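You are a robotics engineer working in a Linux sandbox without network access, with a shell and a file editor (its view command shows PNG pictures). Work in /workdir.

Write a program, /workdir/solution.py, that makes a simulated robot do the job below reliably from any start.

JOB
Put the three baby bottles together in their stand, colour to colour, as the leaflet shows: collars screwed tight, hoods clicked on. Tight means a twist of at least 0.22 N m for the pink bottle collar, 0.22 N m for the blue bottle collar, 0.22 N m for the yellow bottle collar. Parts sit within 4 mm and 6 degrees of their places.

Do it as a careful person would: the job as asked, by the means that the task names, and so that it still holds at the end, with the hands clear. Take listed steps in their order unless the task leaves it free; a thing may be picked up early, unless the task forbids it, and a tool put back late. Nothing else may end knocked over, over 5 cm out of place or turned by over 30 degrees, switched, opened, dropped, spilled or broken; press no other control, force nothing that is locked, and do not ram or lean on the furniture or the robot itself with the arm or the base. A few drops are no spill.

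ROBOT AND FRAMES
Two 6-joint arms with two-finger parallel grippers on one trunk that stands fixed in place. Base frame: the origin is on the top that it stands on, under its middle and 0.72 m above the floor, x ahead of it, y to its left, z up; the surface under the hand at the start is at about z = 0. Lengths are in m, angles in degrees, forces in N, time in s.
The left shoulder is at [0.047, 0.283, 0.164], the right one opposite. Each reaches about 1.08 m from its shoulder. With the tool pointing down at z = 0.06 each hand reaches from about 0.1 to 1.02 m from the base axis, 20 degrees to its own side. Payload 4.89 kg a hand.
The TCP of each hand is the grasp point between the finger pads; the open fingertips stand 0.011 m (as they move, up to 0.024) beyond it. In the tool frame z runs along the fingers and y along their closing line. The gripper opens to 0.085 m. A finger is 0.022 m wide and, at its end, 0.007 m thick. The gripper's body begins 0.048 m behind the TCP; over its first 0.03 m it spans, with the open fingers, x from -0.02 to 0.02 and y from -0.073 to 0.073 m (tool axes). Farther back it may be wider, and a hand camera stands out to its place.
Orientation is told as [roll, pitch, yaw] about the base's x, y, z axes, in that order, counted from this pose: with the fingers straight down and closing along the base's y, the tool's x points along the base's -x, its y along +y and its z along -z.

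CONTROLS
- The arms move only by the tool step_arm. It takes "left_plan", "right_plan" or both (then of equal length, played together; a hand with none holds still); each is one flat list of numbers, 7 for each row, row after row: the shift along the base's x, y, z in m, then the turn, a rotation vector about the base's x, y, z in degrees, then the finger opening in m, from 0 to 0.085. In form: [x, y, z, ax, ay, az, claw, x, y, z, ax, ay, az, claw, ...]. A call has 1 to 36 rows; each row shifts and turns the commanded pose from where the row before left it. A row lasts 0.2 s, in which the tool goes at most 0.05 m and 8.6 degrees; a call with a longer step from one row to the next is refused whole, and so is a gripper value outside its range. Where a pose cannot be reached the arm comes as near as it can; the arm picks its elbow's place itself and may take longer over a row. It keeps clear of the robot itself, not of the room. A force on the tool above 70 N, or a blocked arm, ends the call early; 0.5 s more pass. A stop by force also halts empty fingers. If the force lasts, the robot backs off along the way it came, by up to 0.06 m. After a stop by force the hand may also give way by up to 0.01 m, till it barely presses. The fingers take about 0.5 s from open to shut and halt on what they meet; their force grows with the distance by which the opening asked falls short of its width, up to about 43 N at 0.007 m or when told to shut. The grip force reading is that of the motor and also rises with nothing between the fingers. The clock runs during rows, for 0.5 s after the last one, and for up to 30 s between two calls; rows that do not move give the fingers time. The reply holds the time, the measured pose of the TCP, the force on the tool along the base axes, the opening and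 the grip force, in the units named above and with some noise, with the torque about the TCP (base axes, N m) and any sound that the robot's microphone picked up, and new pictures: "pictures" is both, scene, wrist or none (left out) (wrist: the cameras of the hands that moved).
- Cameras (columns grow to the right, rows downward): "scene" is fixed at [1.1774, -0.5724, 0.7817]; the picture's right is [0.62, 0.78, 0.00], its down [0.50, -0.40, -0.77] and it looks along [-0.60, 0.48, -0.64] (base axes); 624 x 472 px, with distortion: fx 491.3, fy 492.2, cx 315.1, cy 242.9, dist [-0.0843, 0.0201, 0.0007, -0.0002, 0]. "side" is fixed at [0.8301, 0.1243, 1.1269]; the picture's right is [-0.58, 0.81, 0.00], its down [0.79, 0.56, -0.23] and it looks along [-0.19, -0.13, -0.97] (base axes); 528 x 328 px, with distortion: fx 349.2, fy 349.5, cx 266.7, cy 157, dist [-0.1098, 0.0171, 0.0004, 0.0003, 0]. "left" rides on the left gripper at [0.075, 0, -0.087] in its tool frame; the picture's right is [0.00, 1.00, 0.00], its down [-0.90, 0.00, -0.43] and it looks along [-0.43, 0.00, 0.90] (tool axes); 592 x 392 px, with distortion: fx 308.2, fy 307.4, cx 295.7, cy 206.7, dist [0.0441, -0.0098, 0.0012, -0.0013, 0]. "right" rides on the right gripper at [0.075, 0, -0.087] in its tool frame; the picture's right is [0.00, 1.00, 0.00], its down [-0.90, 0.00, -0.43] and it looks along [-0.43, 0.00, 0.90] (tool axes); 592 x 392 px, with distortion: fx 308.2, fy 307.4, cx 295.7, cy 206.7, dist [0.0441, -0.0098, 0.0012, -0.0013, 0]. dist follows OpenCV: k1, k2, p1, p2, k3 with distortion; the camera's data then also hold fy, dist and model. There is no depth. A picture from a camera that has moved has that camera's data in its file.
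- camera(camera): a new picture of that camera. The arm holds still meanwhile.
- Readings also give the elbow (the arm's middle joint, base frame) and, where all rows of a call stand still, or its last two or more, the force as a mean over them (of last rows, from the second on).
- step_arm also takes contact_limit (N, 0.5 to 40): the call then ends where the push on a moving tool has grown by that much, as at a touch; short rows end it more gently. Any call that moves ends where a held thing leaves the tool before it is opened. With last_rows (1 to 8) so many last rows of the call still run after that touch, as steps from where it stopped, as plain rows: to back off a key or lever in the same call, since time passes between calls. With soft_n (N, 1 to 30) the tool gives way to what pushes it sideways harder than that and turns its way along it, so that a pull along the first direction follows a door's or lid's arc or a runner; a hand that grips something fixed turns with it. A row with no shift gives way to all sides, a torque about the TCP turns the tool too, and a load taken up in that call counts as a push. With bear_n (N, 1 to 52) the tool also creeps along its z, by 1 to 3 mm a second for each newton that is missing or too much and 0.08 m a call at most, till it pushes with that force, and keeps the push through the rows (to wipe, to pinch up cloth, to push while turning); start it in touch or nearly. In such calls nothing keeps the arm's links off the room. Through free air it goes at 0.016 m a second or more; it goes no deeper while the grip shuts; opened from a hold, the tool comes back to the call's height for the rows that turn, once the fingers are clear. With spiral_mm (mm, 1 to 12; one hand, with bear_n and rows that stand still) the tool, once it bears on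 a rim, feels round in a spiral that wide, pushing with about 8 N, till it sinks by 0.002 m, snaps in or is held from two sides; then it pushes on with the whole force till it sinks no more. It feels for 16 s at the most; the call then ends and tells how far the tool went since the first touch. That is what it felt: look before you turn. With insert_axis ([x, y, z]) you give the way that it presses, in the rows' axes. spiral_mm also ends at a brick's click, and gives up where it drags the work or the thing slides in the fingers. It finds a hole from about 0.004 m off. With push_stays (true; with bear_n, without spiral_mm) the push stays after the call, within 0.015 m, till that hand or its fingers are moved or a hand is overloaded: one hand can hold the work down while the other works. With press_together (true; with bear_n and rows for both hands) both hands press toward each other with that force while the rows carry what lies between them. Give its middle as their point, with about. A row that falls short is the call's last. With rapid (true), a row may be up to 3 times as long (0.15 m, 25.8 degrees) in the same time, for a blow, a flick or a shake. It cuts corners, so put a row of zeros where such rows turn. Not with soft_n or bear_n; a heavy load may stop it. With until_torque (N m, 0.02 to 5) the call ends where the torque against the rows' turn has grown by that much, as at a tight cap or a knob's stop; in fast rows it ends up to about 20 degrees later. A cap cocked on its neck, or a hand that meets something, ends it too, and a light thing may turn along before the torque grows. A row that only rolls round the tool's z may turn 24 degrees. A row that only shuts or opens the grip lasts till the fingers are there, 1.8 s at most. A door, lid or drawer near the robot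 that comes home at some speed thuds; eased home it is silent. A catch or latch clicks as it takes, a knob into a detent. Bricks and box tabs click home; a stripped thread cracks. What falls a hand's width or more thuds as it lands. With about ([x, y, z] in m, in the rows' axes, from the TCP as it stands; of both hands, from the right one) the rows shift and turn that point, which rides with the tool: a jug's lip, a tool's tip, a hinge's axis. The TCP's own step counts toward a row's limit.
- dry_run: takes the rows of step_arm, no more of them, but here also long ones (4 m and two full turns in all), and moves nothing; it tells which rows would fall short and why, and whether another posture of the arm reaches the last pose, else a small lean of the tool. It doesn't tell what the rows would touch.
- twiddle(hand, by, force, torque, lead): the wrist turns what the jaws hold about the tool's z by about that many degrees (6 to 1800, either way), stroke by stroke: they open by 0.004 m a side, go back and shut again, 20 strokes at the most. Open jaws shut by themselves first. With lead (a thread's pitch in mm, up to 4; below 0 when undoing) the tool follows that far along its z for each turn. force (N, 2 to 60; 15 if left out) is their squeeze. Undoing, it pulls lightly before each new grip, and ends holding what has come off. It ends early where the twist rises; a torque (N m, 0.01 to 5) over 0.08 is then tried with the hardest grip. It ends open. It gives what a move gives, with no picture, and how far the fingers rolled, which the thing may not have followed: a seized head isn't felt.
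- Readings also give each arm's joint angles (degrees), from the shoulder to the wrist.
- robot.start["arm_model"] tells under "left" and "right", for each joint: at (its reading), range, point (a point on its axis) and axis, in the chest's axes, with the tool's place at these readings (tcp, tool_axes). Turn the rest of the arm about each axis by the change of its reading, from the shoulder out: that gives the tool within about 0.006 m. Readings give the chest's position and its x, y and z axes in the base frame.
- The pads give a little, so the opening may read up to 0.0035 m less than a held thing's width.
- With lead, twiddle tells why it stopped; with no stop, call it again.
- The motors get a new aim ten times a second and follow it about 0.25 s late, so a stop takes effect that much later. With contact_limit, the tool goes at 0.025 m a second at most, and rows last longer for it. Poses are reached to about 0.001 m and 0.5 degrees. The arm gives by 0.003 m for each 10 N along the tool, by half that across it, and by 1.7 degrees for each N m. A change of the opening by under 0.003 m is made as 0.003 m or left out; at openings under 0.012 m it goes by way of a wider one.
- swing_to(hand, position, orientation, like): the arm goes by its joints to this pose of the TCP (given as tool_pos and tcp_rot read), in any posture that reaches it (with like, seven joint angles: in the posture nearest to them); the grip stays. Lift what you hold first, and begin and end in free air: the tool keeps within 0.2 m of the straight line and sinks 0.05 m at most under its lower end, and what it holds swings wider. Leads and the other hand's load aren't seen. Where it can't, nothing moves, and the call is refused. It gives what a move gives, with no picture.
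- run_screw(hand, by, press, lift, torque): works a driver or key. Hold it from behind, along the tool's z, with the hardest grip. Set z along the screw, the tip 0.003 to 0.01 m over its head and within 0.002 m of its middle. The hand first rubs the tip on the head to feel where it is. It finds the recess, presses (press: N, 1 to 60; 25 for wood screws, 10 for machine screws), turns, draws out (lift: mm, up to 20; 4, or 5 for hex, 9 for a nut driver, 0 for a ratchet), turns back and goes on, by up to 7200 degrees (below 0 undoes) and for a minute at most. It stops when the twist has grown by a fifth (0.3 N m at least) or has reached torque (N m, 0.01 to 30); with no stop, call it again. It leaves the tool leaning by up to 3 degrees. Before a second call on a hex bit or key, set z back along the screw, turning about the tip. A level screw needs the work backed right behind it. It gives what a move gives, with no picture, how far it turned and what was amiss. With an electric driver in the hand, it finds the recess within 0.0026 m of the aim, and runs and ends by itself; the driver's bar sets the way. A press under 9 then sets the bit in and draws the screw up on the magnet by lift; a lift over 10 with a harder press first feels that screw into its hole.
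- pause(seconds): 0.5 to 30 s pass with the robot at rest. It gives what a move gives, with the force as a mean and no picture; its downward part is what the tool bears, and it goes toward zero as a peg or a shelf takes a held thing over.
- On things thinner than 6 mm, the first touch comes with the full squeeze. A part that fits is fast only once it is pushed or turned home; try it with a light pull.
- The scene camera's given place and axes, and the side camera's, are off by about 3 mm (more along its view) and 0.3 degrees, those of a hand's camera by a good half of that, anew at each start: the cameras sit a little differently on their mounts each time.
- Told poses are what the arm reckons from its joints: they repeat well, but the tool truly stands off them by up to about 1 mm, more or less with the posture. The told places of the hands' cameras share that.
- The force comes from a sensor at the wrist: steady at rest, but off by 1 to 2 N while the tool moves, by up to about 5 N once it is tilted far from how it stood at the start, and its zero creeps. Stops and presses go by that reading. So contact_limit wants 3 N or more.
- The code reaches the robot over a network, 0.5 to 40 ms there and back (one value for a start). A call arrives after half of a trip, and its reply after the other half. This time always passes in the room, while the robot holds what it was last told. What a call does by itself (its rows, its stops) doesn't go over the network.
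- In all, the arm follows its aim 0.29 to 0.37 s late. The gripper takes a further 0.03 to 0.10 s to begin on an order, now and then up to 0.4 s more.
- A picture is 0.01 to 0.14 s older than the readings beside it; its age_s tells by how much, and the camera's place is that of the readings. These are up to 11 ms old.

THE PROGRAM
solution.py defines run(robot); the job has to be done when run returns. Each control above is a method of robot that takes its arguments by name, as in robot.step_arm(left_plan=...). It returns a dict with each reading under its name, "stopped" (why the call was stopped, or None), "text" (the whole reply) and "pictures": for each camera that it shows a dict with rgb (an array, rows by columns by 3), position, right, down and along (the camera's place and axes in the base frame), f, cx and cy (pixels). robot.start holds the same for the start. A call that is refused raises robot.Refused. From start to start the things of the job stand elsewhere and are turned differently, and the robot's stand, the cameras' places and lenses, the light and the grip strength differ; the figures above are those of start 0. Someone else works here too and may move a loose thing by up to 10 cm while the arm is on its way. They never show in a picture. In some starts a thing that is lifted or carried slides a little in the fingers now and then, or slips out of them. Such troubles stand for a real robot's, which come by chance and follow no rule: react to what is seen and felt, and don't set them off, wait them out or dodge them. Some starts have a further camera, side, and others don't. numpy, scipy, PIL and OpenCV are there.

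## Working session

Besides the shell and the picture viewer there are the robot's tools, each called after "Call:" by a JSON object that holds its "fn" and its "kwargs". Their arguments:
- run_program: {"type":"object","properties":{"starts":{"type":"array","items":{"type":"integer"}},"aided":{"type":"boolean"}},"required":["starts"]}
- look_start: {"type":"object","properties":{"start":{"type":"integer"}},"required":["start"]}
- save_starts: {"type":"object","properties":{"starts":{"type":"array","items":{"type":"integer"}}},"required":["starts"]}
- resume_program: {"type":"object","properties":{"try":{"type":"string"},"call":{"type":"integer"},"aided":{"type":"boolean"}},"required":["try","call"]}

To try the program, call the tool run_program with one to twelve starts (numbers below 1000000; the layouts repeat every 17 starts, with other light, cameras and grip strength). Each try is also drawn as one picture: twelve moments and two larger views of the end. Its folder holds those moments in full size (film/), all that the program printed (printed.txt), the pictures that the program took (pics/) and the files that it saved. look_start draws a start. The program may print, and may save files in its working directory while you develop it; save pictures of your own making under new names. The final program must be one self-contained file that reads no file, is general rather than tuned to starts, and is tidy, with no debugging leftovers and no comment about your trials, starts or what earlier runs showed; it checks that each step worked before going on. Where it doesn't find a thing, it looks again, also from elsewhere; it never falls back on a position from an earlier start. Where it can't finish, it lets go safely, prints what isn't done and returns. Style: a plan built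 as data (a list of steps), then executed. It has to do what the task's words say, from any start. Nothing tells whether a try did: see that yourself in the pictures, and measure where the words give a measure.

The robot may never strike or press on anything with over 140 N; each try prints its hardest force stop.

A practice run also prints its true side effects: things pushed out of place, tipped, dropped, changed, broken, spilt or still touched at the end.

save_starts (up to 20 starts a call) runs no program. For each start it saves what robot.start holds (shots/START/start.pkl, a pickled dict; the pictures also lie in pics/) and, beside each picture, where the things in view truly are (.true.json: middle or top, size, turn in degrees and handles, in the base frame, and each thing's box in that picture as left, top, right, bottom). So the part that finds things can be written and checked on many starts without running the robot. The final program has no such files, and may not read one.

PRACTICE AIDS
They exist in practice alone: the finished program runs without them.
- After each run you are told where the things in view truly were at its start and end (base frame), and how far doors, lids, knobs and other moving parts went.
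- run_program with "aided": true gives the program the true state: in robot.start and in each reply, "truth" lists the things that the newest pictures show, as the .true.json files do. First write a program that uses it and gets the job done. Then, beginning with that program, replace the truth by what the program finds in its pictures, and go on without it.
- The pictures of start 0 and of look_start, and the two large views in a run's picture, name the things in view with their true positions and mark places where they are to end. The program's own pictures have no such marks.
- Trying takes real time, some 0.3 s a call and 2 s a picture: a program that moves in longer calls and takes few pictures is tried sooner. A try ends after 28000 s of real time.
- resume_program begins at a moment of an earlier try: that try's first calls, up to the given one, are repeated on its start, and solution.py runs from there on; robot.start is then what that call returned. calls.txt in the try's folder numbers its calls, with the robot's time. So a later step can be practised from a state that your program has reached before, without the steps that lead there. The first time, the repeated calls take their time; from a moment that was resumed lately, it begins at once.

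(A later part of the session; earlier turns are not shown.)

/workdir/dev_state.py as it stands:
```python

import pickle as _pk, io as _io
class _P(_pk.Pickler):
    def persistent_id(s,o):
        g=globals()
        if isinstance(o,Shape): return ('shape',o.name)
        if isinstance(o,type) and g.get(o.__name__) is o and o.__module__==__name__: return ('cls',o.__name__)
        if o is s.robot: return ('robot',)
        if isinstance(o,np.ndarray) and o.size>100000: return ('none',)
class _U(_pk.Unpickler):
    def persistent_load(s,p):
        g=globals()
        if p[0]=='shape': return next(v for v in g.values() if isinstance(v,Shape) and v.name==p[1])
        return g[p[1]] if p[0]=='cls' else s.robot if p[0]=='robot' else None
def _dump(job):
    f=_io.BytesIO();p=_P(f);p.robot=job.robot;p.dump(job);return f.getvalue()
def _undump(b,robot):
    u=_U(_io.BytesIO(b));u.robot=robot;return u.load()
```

```bash
cd /workdir && cat src/e_arm.py; cat dev.py
```

```text
# ---------------------------------------------------------------------------- moving an arm

CRUISE = 0.115          # away from its ends a way keeps above all that can stand on the table
MARGIN = 0.015          # least gap to obstacles on the way
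APPROACH = 0.06         # the hand comes and goes this far along its fingers
JOINT_COST = np.array([1.0, 1.0, 0.7, 0.5, 0.5, 0.35])
JOINT_REACH = np.radians([0.9, 0.8, 0.6, 0.35, 0.3, 0.12])
AIM = np.array([-0.24, 0.0, 0.97])     # a line of sight that passes well clear of the fingers


class Arm:
    """One arm: its last readings, what it holds, and its moves."""

    def __init__(self, robot, side, things):
        self.robot, self.side, self.things = robot, side, things
        self.chain = Chain(robot.start["arm_model"][side], np.array(robot.start["chest position"]))
        self.other = None
        self.home = self.open_ground = None
        self.mount = np.zeros(6)
        self.opening = FULL_OPEN
        self.held = self.grip = None        # the part, in the tool's frame, and the grip on it
        self.claims = []        # postures that it is about to take
        self.mishaps = []       # postures in which something has gone wrong
        self.random = np.random.default_rng(0)
        self.read(robot.start)

    def read(self, reply):
        def reading(name):
            return np.array(reply[f"{self.side}_{name}"])

        self.position = reading("tool_pos")
        self.axes = (Rotation.from_euler("xyz", reading("tcp_rot"), degrees=True).as_matrix()
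                     @ TOOL_DOWN)
        self.force, self.torque = reading("ft_force"), reading("wrist_torque")
        self.width = float(np.clip(reading("gripper_width"), 0, FULL_OPEN))
        self.pinches = reading("gripper_force") > 1.0 and self.width > 0.002
        self.posture = self.chain.solve(self.position, self.axes)

    def load(self):
        """What it holds, in the base frame."""
        return self.held.carried(self.position, self.axes)

    def spheres(self):
        hand = hand_spheres(self.width if self.grip else self.opening)
        return hand if self.held is None else np.vstack([hand, self.held.spheres()])

    def body(self, posture=None, spheres=None):
        """This arm as obstacles for the other one."""
        position, axes, links = self.chain.frames(self.posture if posture is None else posture)
        spheres = self.spheres() if spheres is None else spheres
        return [*(replace(link, radius=link.radius + berth) for link, berth in zip(links, BERTHS)),
                self.chain.pedestal(), Spheres(position + spheres[:, :3] @ axes.T, spheres[:, 3])]

    def fixtures(self, without=()):
        """All that stands still; the room beyond the work is unknown, and is fenced off."""
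        places = np.reshape([thing.centre[:2] for thing in self.things], (-1, 2))
        fence = Fence(np.vstack([places - 0.14, [-0.26, -0.64]]).min(axis=0),
                      np.vstack([places + 0.14, [0.98, 0.64]]).max(axis=0))
        return [fence, *MAST, *(solid for thing in self.things if thing not in without
                                for solid in thing.obstacles())]

    def obstacles(self, without=()):
        return self.fixtures(without) + [solid for posture in (None, *self.other.claims)
                                         for solid in self.other.body(posture)]

    def gaps(self, postures, spheres, obstacles, floor=0.0):
        """Clearance of each posture; -1 where it is out of reach."""
        gaps = np.full(postures.shape[:-1], -1.0)
        valid = self.chain.slack(postures) > 0
        valid[valid] = self.open_ground[self.ground_cells(postures[valid])]
        if valid.any():
            gaps[valid] = self.chain.clearance(postures[valid], spheres, obstacles, floor)
        return gaps

    def wariness(self, postures):
        """From 0 up: how near postures are to those of earlier mishaps."""
        return sum(np.nan_to_num(np.exp(-(norm((postures - mishap) * JOINT_COST) / 10) ** 2))
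                   for mishap in self.mishaps)

    def ground_cells(self, postures):
        return tuple(np.round((postures[..., :2] - Chain.LOW[:2]) / 2).astype(int).T)

    def settle_in(self):
        """Work out which headings and leans the upper arm can get to, and a place to rest."""
        grid = np.stack(np.meshgrid(*map(np.arange, Chain.LOW[:2], Chain.HIGH[:2] + 2, (2, 2)),
                                    90, 0, 90, 0, indexing="ij"), axis=-1)[:, :, 0, 0, 0, 0]
        gaps = self.chain.upper_clearance(self.chain.frames(grid)[2], self.fixtures())
        here = self.ground_cells(self.posture)
        regions, _ = ndimage.label(gaps > min(MARGIN, gaps[here] - 0.001))
        self.open_ground = regions == regions[here]
        outward = np.sign(self.chain.base[1])
        homes = np.array([[outward * head, lean, 65 - lean, 0, 90, 0]
                          for head in (40, 25, 10, -5, -20) for lean in (-30, -15, -45, 0)])
        aside = [solid for thing in self.things if thing.shape is LEAFLET for way in (-1, 1)
                 for solid in thing.moved(way * 0.04 * thing.axes[:, 0]).obstacles()]
        gaps = self.gaps(homes, self.spheres(), self.fixtures() + aside)
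        self.home = homes[np.argmax(np.minimum(gaps, MARGIN + 0.005))]

    # ---- rows

    def run(self, steps, still=0, **options):
        """Play steps of shift and turn; returns the last reply."""
        steps = np.vstack([np.reshape(steps, (-1, 6)), np.zeros((still, 6))])
        rows = np.column_stack([steps, np.full(len(steps), self.opening)])
        for first in range(0, len(rows), 36):
            reply = self.robot.step_arm(
                **{f"{self.side}_plan": rows[first:first + 36].ravel().tolist()}, **options)
            self.read(reply)
            self.other.read(reply)
            if reply["stopped"]:
                break
        return reply

    def shift(self, shift=(0, 0, 0), spin=(0, 0, 0), pace=0.03, spin_pace=7.0, **options):
        """Move by this much, in a straight line and in rows of at most the pace."""
        count = int(max(norm(np.array(shift)) / pace, norm(np.array(spin)) / spin_pace)) + 1
        return self.run(np.tile(np.append(shift, spin) / count, (count, 1)), **options)

    def move(self, position, axes, **options):
        spin = Rotation.from_matrix(axes @ self.axes.T).as_rotvec(degrees=True)
        return self.shift(position - self.position, spin, **options)

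    def go(self, position, axes, **options):
        """A move that nothing should stop."""
        if stopped := self.move(position, axes, **options)["stopped"]:
            raise Trouble(f"the {self.side} hand was stopped: {stopped}")

    def back_off(self):
        self.shift(-APPROACH * self.axes[:, 2], pace=0.015)

    def set_opening(self, opening):
        self.opening = opening
        return self.run([], still=2)

    def pose_for(self, held, part):
        """The tool's pose, nearest to the present one, in which it has the part like this."""
        axes = shortest_turn(self.axes @ held.axis, part.axis) @ self.axes
        return part.position - axes @ held.position, axes

    # ---- ways through the room

    def waypoints(self, ends):
        """Postures to try between two ends: first above them, then near them and anywhere."""
        places, frames, _ = self.chain.frames(ends)
        above = [self.chain.solve(place + lift * UP - back * frame[:, 2]
                                  - inward * unit(place - self.chain.base), frame)
                 for back, inward in ((0, 0), (0.08, 0), (0, 0.1)) for lift in (0.16, 0.08, 0.26)
                 for place, frame in zip(places, frames)]
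        spots = self.random.uniform([0.1, -0.55, 0.28], [0.7, 0.55, 0.6], (100, 3))
        wrists = self.random.uniform([-180, -35], [180, 35], (100, 2))
        anywhere = self.chain.solve(spots, np.array([tool_axes(*wrist) for wrist in wrists]))
        mixed = np.where(self.random.random((100, 6)) < 0.6, np.tile(ends, (50, 1)), anywhere)
        near = np.tile(ends, (50, 1)) + self.random.normal(0, 12 / JOINT_COST, (100, 6))
        postures = np.vstack([above, self.random.permutation(np.vstack([anywhere, mixed, near]))])
        return postures[self.chain.slack(postures) > 0]

    def route(self, goal):
        """Postures to pass on a free way to the goal, or None."""
        spheres, obstacles = self.spheres(), self.obstacles()
        ends = np.array([self.posture, goal])
        places, end_gaps = self.chain.frames(ends)[0], self.chain.clearance(ends, spheres, obstacles)

        def reach(a, b):
            """The last free posture on the way from a to b."""
            postures = np.linspace(a, b, int(np.abs(a - b) @ JOINT_REACH / 0.02) + 2)
            away = norm(self.chain.frames(postures)[0][:, None, :2] - places[:, :2]).min(axis=1)
            floor = np.clip(1.5 * (away[:, None] - 0.04), 0, CRUISE)
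            gone = np.abs(postures[:, None] - ends) @ JOINT_REACH
            needed = np.minimum(MARGIN, (end_gaps - 0.002 + 0.02 * gone).min(axis=1))
            free = self.chain.clearance(postures, spheres, obstacles, floor) >= needed
            return b if free.all() else postures[max(free.argmin() - 2, 0)]

        def shortened(way):
            stops, way = [way[0]], [stop for a, b in zip(way, way[1:])
                                    for stop in np.linspace(a, b, 4)[1:]]
            while way:
                last = next((k for k in range(len(way) - 1, 0, -1)
                             if (reach(stops[-1], way[k]) == way[k]).all()), 0)
                stops, way = stops + [way[last]], way[last + 1:]
            return stops

        if end_gaps[1] < -0.003:
            return None
        if (reach(*ends) == goal).all():
            return ends
        trees = [[[end]] for end in ends]       # free ways from either end, grown till they meet
        for count, target in enumerate(self.waypoints(ends).repeat(2, axis=0)):
            for tree in trees[::(-1) ** count]:
                branch = min(tree, key=lambda way: norm((way[-1] - target) * JOINT_COST))
                wanted, target = target, reach(branch[-1], target)
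                tree.append([*branch, target])
            if (target == wanted).all():
                return shortened(shortened(trees[1][-1] + trees[0][-1][-2::-1])[::-1])
        return None

    def follow(self, way):
        steps = []
        for a, b in zip(way, way[1:]):
            for count in itertools.count(2):
                places, frames, _ = self.chain.frames(np.linspace(a, b, count))
                shifts = np.diff(places, axis=0)
                spins = Rotation.from_matrix(frames[1:] @ np.swapaxes(frames[:-1], 1, 2)) \
                    .as_rotvec(degrees=True)
                if norm(shifts).max() < 0.045 and norm(spins).max() < 8.3:
                    break
            steps.append(np.hstack([shifts, spins]))
        reply = self.run(np.vstack(steps), still=1)
        if reply["stopped"] or norm(self.position - places[-1]) > 0.006:
            raise Trouble(f"the {self.side} arm did not arrive: {reply['stopped']}")

    def travel(self, *goals):
        """Go to the first of these postures to which there is a way."""
        for goal in goals:
            way = self.route(goal)
            if way is not None:
                return self.follow(way)
        raise Trouble(f"the {self.side} arm finds no free way")

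    def park(self):
        if np.abs(self.posture - self.home).max() > 2:
            self.travel(self.home)

    # ---- looking

    def view(self, picture, mount):
        view = View(picture, mount)
        view.screens = [thing.obstacles()[0] for thing in self.things if thing.shape is LEAFLET]
        for arm in (self, self.other):
            links, pedestal = arm.chain.frames(arm.posture)[2], arm.chain.pedestal()
            for link in links[:-1 if mount is arm.mount else None]:
                view.hide(np.linspace(link.start, link.end, 8), link.radius)
            view.hide(np.linspace(pedestal.foot, pedestal.foot + 0.15 * UP, 3), pedestal.radius)
            shapes = [shape for side in (-1, 1) for shape in finger_shapes(arm.width, side)]
            bulk = hand_spheres(arm.width)[sum(map(len, shapes)):]
            for shape in shapes + ([] if mount is arm.mount else [bulk[:-4], *bulk[-4:, None]]):
                view.hide(arm.position + shape[:, :3] @ arm.axes.T, shape[:, 3])
        return view

    def picture(self):
        return self.view(self.robot.camera(camera=self.side)["pictures"][self.side], self.mount)

    def lookouts(self, target, distance, tilt, unlike=(), without=()):
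        """Postures, best first, from which the camera sees the target from about this distance
        and tilt from the vertical, and from other sides than the given views."""
        frames = np.array([tool_axes(yaw, pitch) for yaw in range(0, 360, 15)
                           for pitch in (-50, -35, -20, -5, 14, 30, 45, 60, 75)] * 3)
        distances = distance * np.repeat([1, 1.2, 1.45], len(frames) // 3)
        sights = frames @ unit(AIM)
        eyes = target - distances[:, None] * sights
        postures = self.chain.solve(eyes - frames @ CAMERA_AT, frames)
        costs = (norm((postures - self.posture) * JOINT_COST) + 400 * (distances / distance - 1)
                 + 4 * np.abs(angle_between(sights, -UP) - tilt) + 100 * self.wariness(postures))
        if self.other.held:     # its fingers would hide the part
            costs += 60 * (np.abs(sights @ self.other.axes[:, 1]) > 0.76)
        for view in unlike:
            apart = angle_between(sights, unit(target - view.position))
            costs += 6 * np.maximum(min(1.5 * tilt, 60) - apart, 0)
        lines = np.linspace(eyes, target - 0.04 * sights, 12, axis=1)
        screens = self.fixtures(without) + self.other.body(spheres=hand_spheres(self.other.width))
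        good = ((self.gaps(postures, self.spheres(), self.obstacles(), CRUISE - MARGIN)
                 > MARGIN + 0.005) & (clearance(lines, 0.0, screens) > 0.015))
        return postures[good][np.argsort(costs[good])], np.sort(costs[good])

    def look(self, *where, **how):
        self.travel(*self.lookouts(*where, **how)[0][:4])
        return self.picture()
"""dev helpers: exec'd source + replay of logged runs"""
import build,pickle,time,sys,json,glob,os
exec(compile(build.source(['/workdir/dev_state.py']),'src','exec'))
from mont import mont
np.set_printoptions(precision=4,suppress=True,linewidth=160)
def rundir(r): return r if os.path.isdir(r) else f'/workdir/runs/{r}' if os.path.isdir(f'/workdir/runs/{r}') else sorted(glob.glob(f'/workdir/runs/{r}*'))[-1]
def load_log(r):
    d=rundir(r);calls=pickle.load(open(d+'/log.pkl','rb'))
    files={}
    for f in sorted(glob.glob(d+'/pics/*.png'),key=lambda f:int(os.path.basename(f).split('_')[0])): files.setdefault(f[:-4].split('_')[-1],[]).append(f)
    for c in calls:
        for k,p in c[2]['pictures'].items(): p['file']=files[k].pop(0) if files.get(k) else None
    return calls
def withrgb(d):
    d=dict(d);d['pictures']={k:dict(p,rgb=cv2.imread(p['file'])[...,::-1].copy()) for k,p in d['pictures'].items()};return d
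class End(BaseException): pass
class Replay:
    class Refused(Exception): pass
    def __init__(s,r,stop=10**9): s.calls=load_log(r);s.start=withrgb(s.calls[0][2]);s.i=0;s.stop=stop
    def __getattr__(s,name):
        def call(**kw):
            s.i+=1
            if s.i>=min(len(s.calls),s.stop): raise End('end of log')
            n,k,d=s.calls[s.i]
            if n!=name or set(k)!=set(kw): raise End(f'diverged at {s.i}: {name}{list(kw)} vs {n}{list(k)}')
            return withrgb(d)
        return call
def arms_of(start,things):
    class R: pass
    r=R();r.start=start
    L,Rr=Arm(r,'left',things),Arm(r,'right',things);L.other,Rr.other=Rr,L
    return L,Rr
def views_of(r,things=None,upto=10**9):
    calls=load_log(r);L,Rr=arms_of(calls[0][2],[] if things is None else things);out=[]
    for i,(n,kw,d) in enumerate(calls[:upto]):
        if 'left_tool_pos' in d: L.read(d);Rr.read(d)
        for k,p in withrgb(d)['pictures'].items():
            v=L.view(p,{'left':L.mount,'right':Rr.mount}.get(k,np.zeros(6)));v.name=k;v.call=i;v.file=p['file'];out.append(v)
    return out,L,Rr
def truth(n):
    out={}
    for f in glob.glob(f'/workdir/shots/{n%17}/pics/*.true.json'):
        for t in json.load(open(f))['things']: out[t['name'],tuple(t['centre'])]=t
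    return list(out.values())
def draw(view,things,col=(0,255,0),scale=1,mask=True):
    im=np.clip(view.rgb,0,255).astype(np.uint8)[...,::-1].copy()
    if mask: im[view.hidden_from<9]=im[view.hidden_from<9]//2+np.array([60,0,0],np.uint8)
    if scale!=1: im=cv2.resize(im,None,fx=scale,fy=scale,interpolation=cv2.INTER_CUBIC)
    for t in things:
        if t is None: continue
        for o in t.outlines():
            for p in view.project(view.trace(o)[0]):
                x,y=np.round((p+0.5)*scale-0.5).astype(int);im[max(y,0):max(y+1+(scale>2),0),max(x,0):max(x+1+(scale>2),0)]=col
    return im
def crop(view,things,at,size=0.07,px=300,**kw):
    c=view.project(at);h=size*view.focal[0]/view.local(at)[2];sc=px/(2*h)
    M=np.array([[sc,0,px/2-sc*c[0]],[0,sc,px/2-sc*c[1]]])
    im=np.clip(view.rgb,0,255).astype(np.uint8)[...,::-1].copy();im[view.hidden_from<9]=im[view.hidden_from<9]//2+np.array([60,0,0],np.uint8)
    im=cv2.warpAffine(im,M,(px,px),flags=cv2.INTER_CUBIC)
    for t,col in zip(things,[(0,255,0),(255,0,255),(0,0,255)]*9):
        for o in t.outlines():
            for p in view.project(view.trace(o)[0]):
                x,y=np.round(M@[*p,1]).astype(int);im[max(y,0):max(y+1,0),max(x,0):max(x+2,0)]=col
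    return im
RUNS=['016_start17','016_start18','016_start19','016_start21','016_start24','016_start25','016_start30','016_start33','015_start11']
def surveyed(r):
    things=[];vs,L,Rr=views_of(r,things,upto=60)
    lf=find_leaflet(vs[:7]);st=find_stand(vs[:7]);st=replace(st,position=st.position*[1,1,0]);things+=[lf,st]
    for a in (L,Rr):
        mine=[v for v in vs[7:] if v.name==a.side][:4]
        if mine: st2=refit(st,mine,Leeway((.03,.03,.0003,.1,.1,15)),calibrate=True,reaches=(0.015,0.01,0.006,0.004,0.003,0.002,0.0015))
    m=L.mount.copy(),Rr.mount.copy()
    vs=[v for v in vs if v.name in ('left','right')]
    for v in vs: v.follow_mount();v.screens=[lf.obstacles()[0]]
    things[:]=[refit(lf,vs,LEANING),st2]
    return vs,things,L,Rr
def start_of(r): return int(r.split('start')[-1].split('_')[0])
ALL=[(s,c if s in (BOTTLE,COLLAR,HOOD) else '') for s in (BOTTLE,VENT,TEAT,COLLAR,HOOD) for c in COLOURS]
def match(p,tr):
    name={'bottle':p.colour+' feeding bottle','vent':'vent tube','teat':'bottle teat','collar':p.colour+' bottle collar','hood':p.colour+' bottle hood','stand':'bottle stand'}[p.shape.name]
    return min((t for t in tr if t['name']==name),key=lambda t:norm(t['centre']-p.centre))

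def restore(r,call,stop=10**9):
    """the job as it was at the start of the step that began at this call, on a replaying robot"""
    rb=Replay(r,stop);rb.i=call
    return _undump(open(f'{rundir(r)}/state{call:04d}.pkl','rb').read(),rb)
def frames_at(f,*a):
    """run till the replay ends; returns {function name: locals}"""
    try: f(*a);print('returned')
    except (End,Trouble) as e:
        print('ended:',repr(e));tb=e.__traceback__;out={}
        while tb: out[tb.tb_frame.f_code.co_name]=tb.tb_frame.f_locals;tb=tb.tb_next
        return out
def th(t): return f'{t} {np.round(t.position*1e3,1).tolist()} t{t.tilt:.1f} s{t.support:.2f}'
def sheet(ims,name,cols=4):
    ims=list(ims);h=max(i.shape[0] for i in ims);w=max(i.shape[1] for i in ims);rows=-(-len(ims)//cols)
    out=np.zeros((rows*h,min(cols,len(ims))*w,3),np.uint8)
    for k,i in enumerate(ims): out[k//cols*h:k//cols*h+i.shape[0],k%cols*w:k%cols*w+i.shape[1]]=i
    cv2.imwrite('/workdir/v/'+name+'.png',out)
def pics(r,lo,hi):
    """(call, name, picture) of a stretch of calls"""
    return [(i,k,withrgb(c[2])['pictures'][k]) for i,c in enumerate(load_log(r)) if lo<=i<=hi for k in c[2]['pictures']]
def show(r,lo,hi,name='a',cols=3,scale=0.75,at=None,size=0.07,px=300):
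    ims=[]
    for i,k,p in pics(r,lo,hi):
        if at is None: im=cv2.resize(p['rgb'][...,::-1],None,fx=scale,fy=scale,interpolation=cv2.INTER_AREA)
        else: im=crop(View(p,np.zeros(6)),[],np.array(at),size,px)
        cv2.putText(im,f'{i} {k}',(4,14),0,0.5,(0,255,0),1);ims.append(im)
    sheet(ims,name,cols)
def rows(r,lo,hi,side):
    for i,(n,kw,d) in enumerate(load_log(r)):
        if lo<=i<=hi and n=='step_arm' and side+'_plan' in kw:
            p=np.reshape(kw[side+'_plan'],(-1,7));print(i,len(p),(p[:,:3].sum(0)*1e3).round(1),p[:,3:6].sum(0).round(0),'o%.1f'%(p[-1,6]*1e3),{k:v for k,v in kw.items() if 'plan' not in k} or '','|',np.round(np.array(d[side+'_tool_pos'])*1e3,1),'F',np.round(d[side+'_ft_force'],1),'T',np.round(d[side+'_wrist_torque'],2),'w%.1f'%(d[side+'_gripper_width']*1e3),d[side+'_gripper_force'],(d['stopped'] or '')[:60],[l for l in d['text'].split('\n') if 'heard' in l] or '')
import functools
@functools.lru_cache(4)
def cached_log(r): return load_log(r)
def job_at(r,call):
    """state of the step running at this call, with the arms as they were then"""
    f=max(f for f in glob.glob(rundir(r)+'/state*.pkl') if int(f[-8:-4])<=call)
    job=_undump(open(f,'rb').read(),None if 0 else object());set_arms(job,r,call);return job
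def set_arms(job,r,call):
    d=next(c[2] for c in cached_log(r)[call::-1] if 'left_tool_pos' in c[2])
    for a in job.arms: a.read(d)
def view_at(job,r,call):
    set_arms(job,r,call);(k,p),=withrgb(cached_log(r)[call][2])['pictures'].items();arm=job.arms[k=='right'];v=arm.view(p,arm.mount);v.name=k;return v
NAMES={'bottle':'%s feeding bottle','vent':'vent tube','teat':'bottle teat','collar':'%s bottle collar','hood':'%s bottle hood','stand':'bottle stand','closed bottle':'%s feeding bottle'}
def true_at(r,call,thing):
    n=NAMES[thing.shape.name];n=n%thing.colour if '%' in n else n
    c=thing.place(np.array([0,0,.049])) if thing.shape is CLOSED else thing.centre
    ts=[t for t in cached_log(r)[call][2]['truth'] if t['name']==n]
    t=min(ts,key=lambda t:norm(t['centre']-c),default=None)
    return t and ((c-t['centre'])*1e3,t['tilt'],np.array(t['centre']))
```

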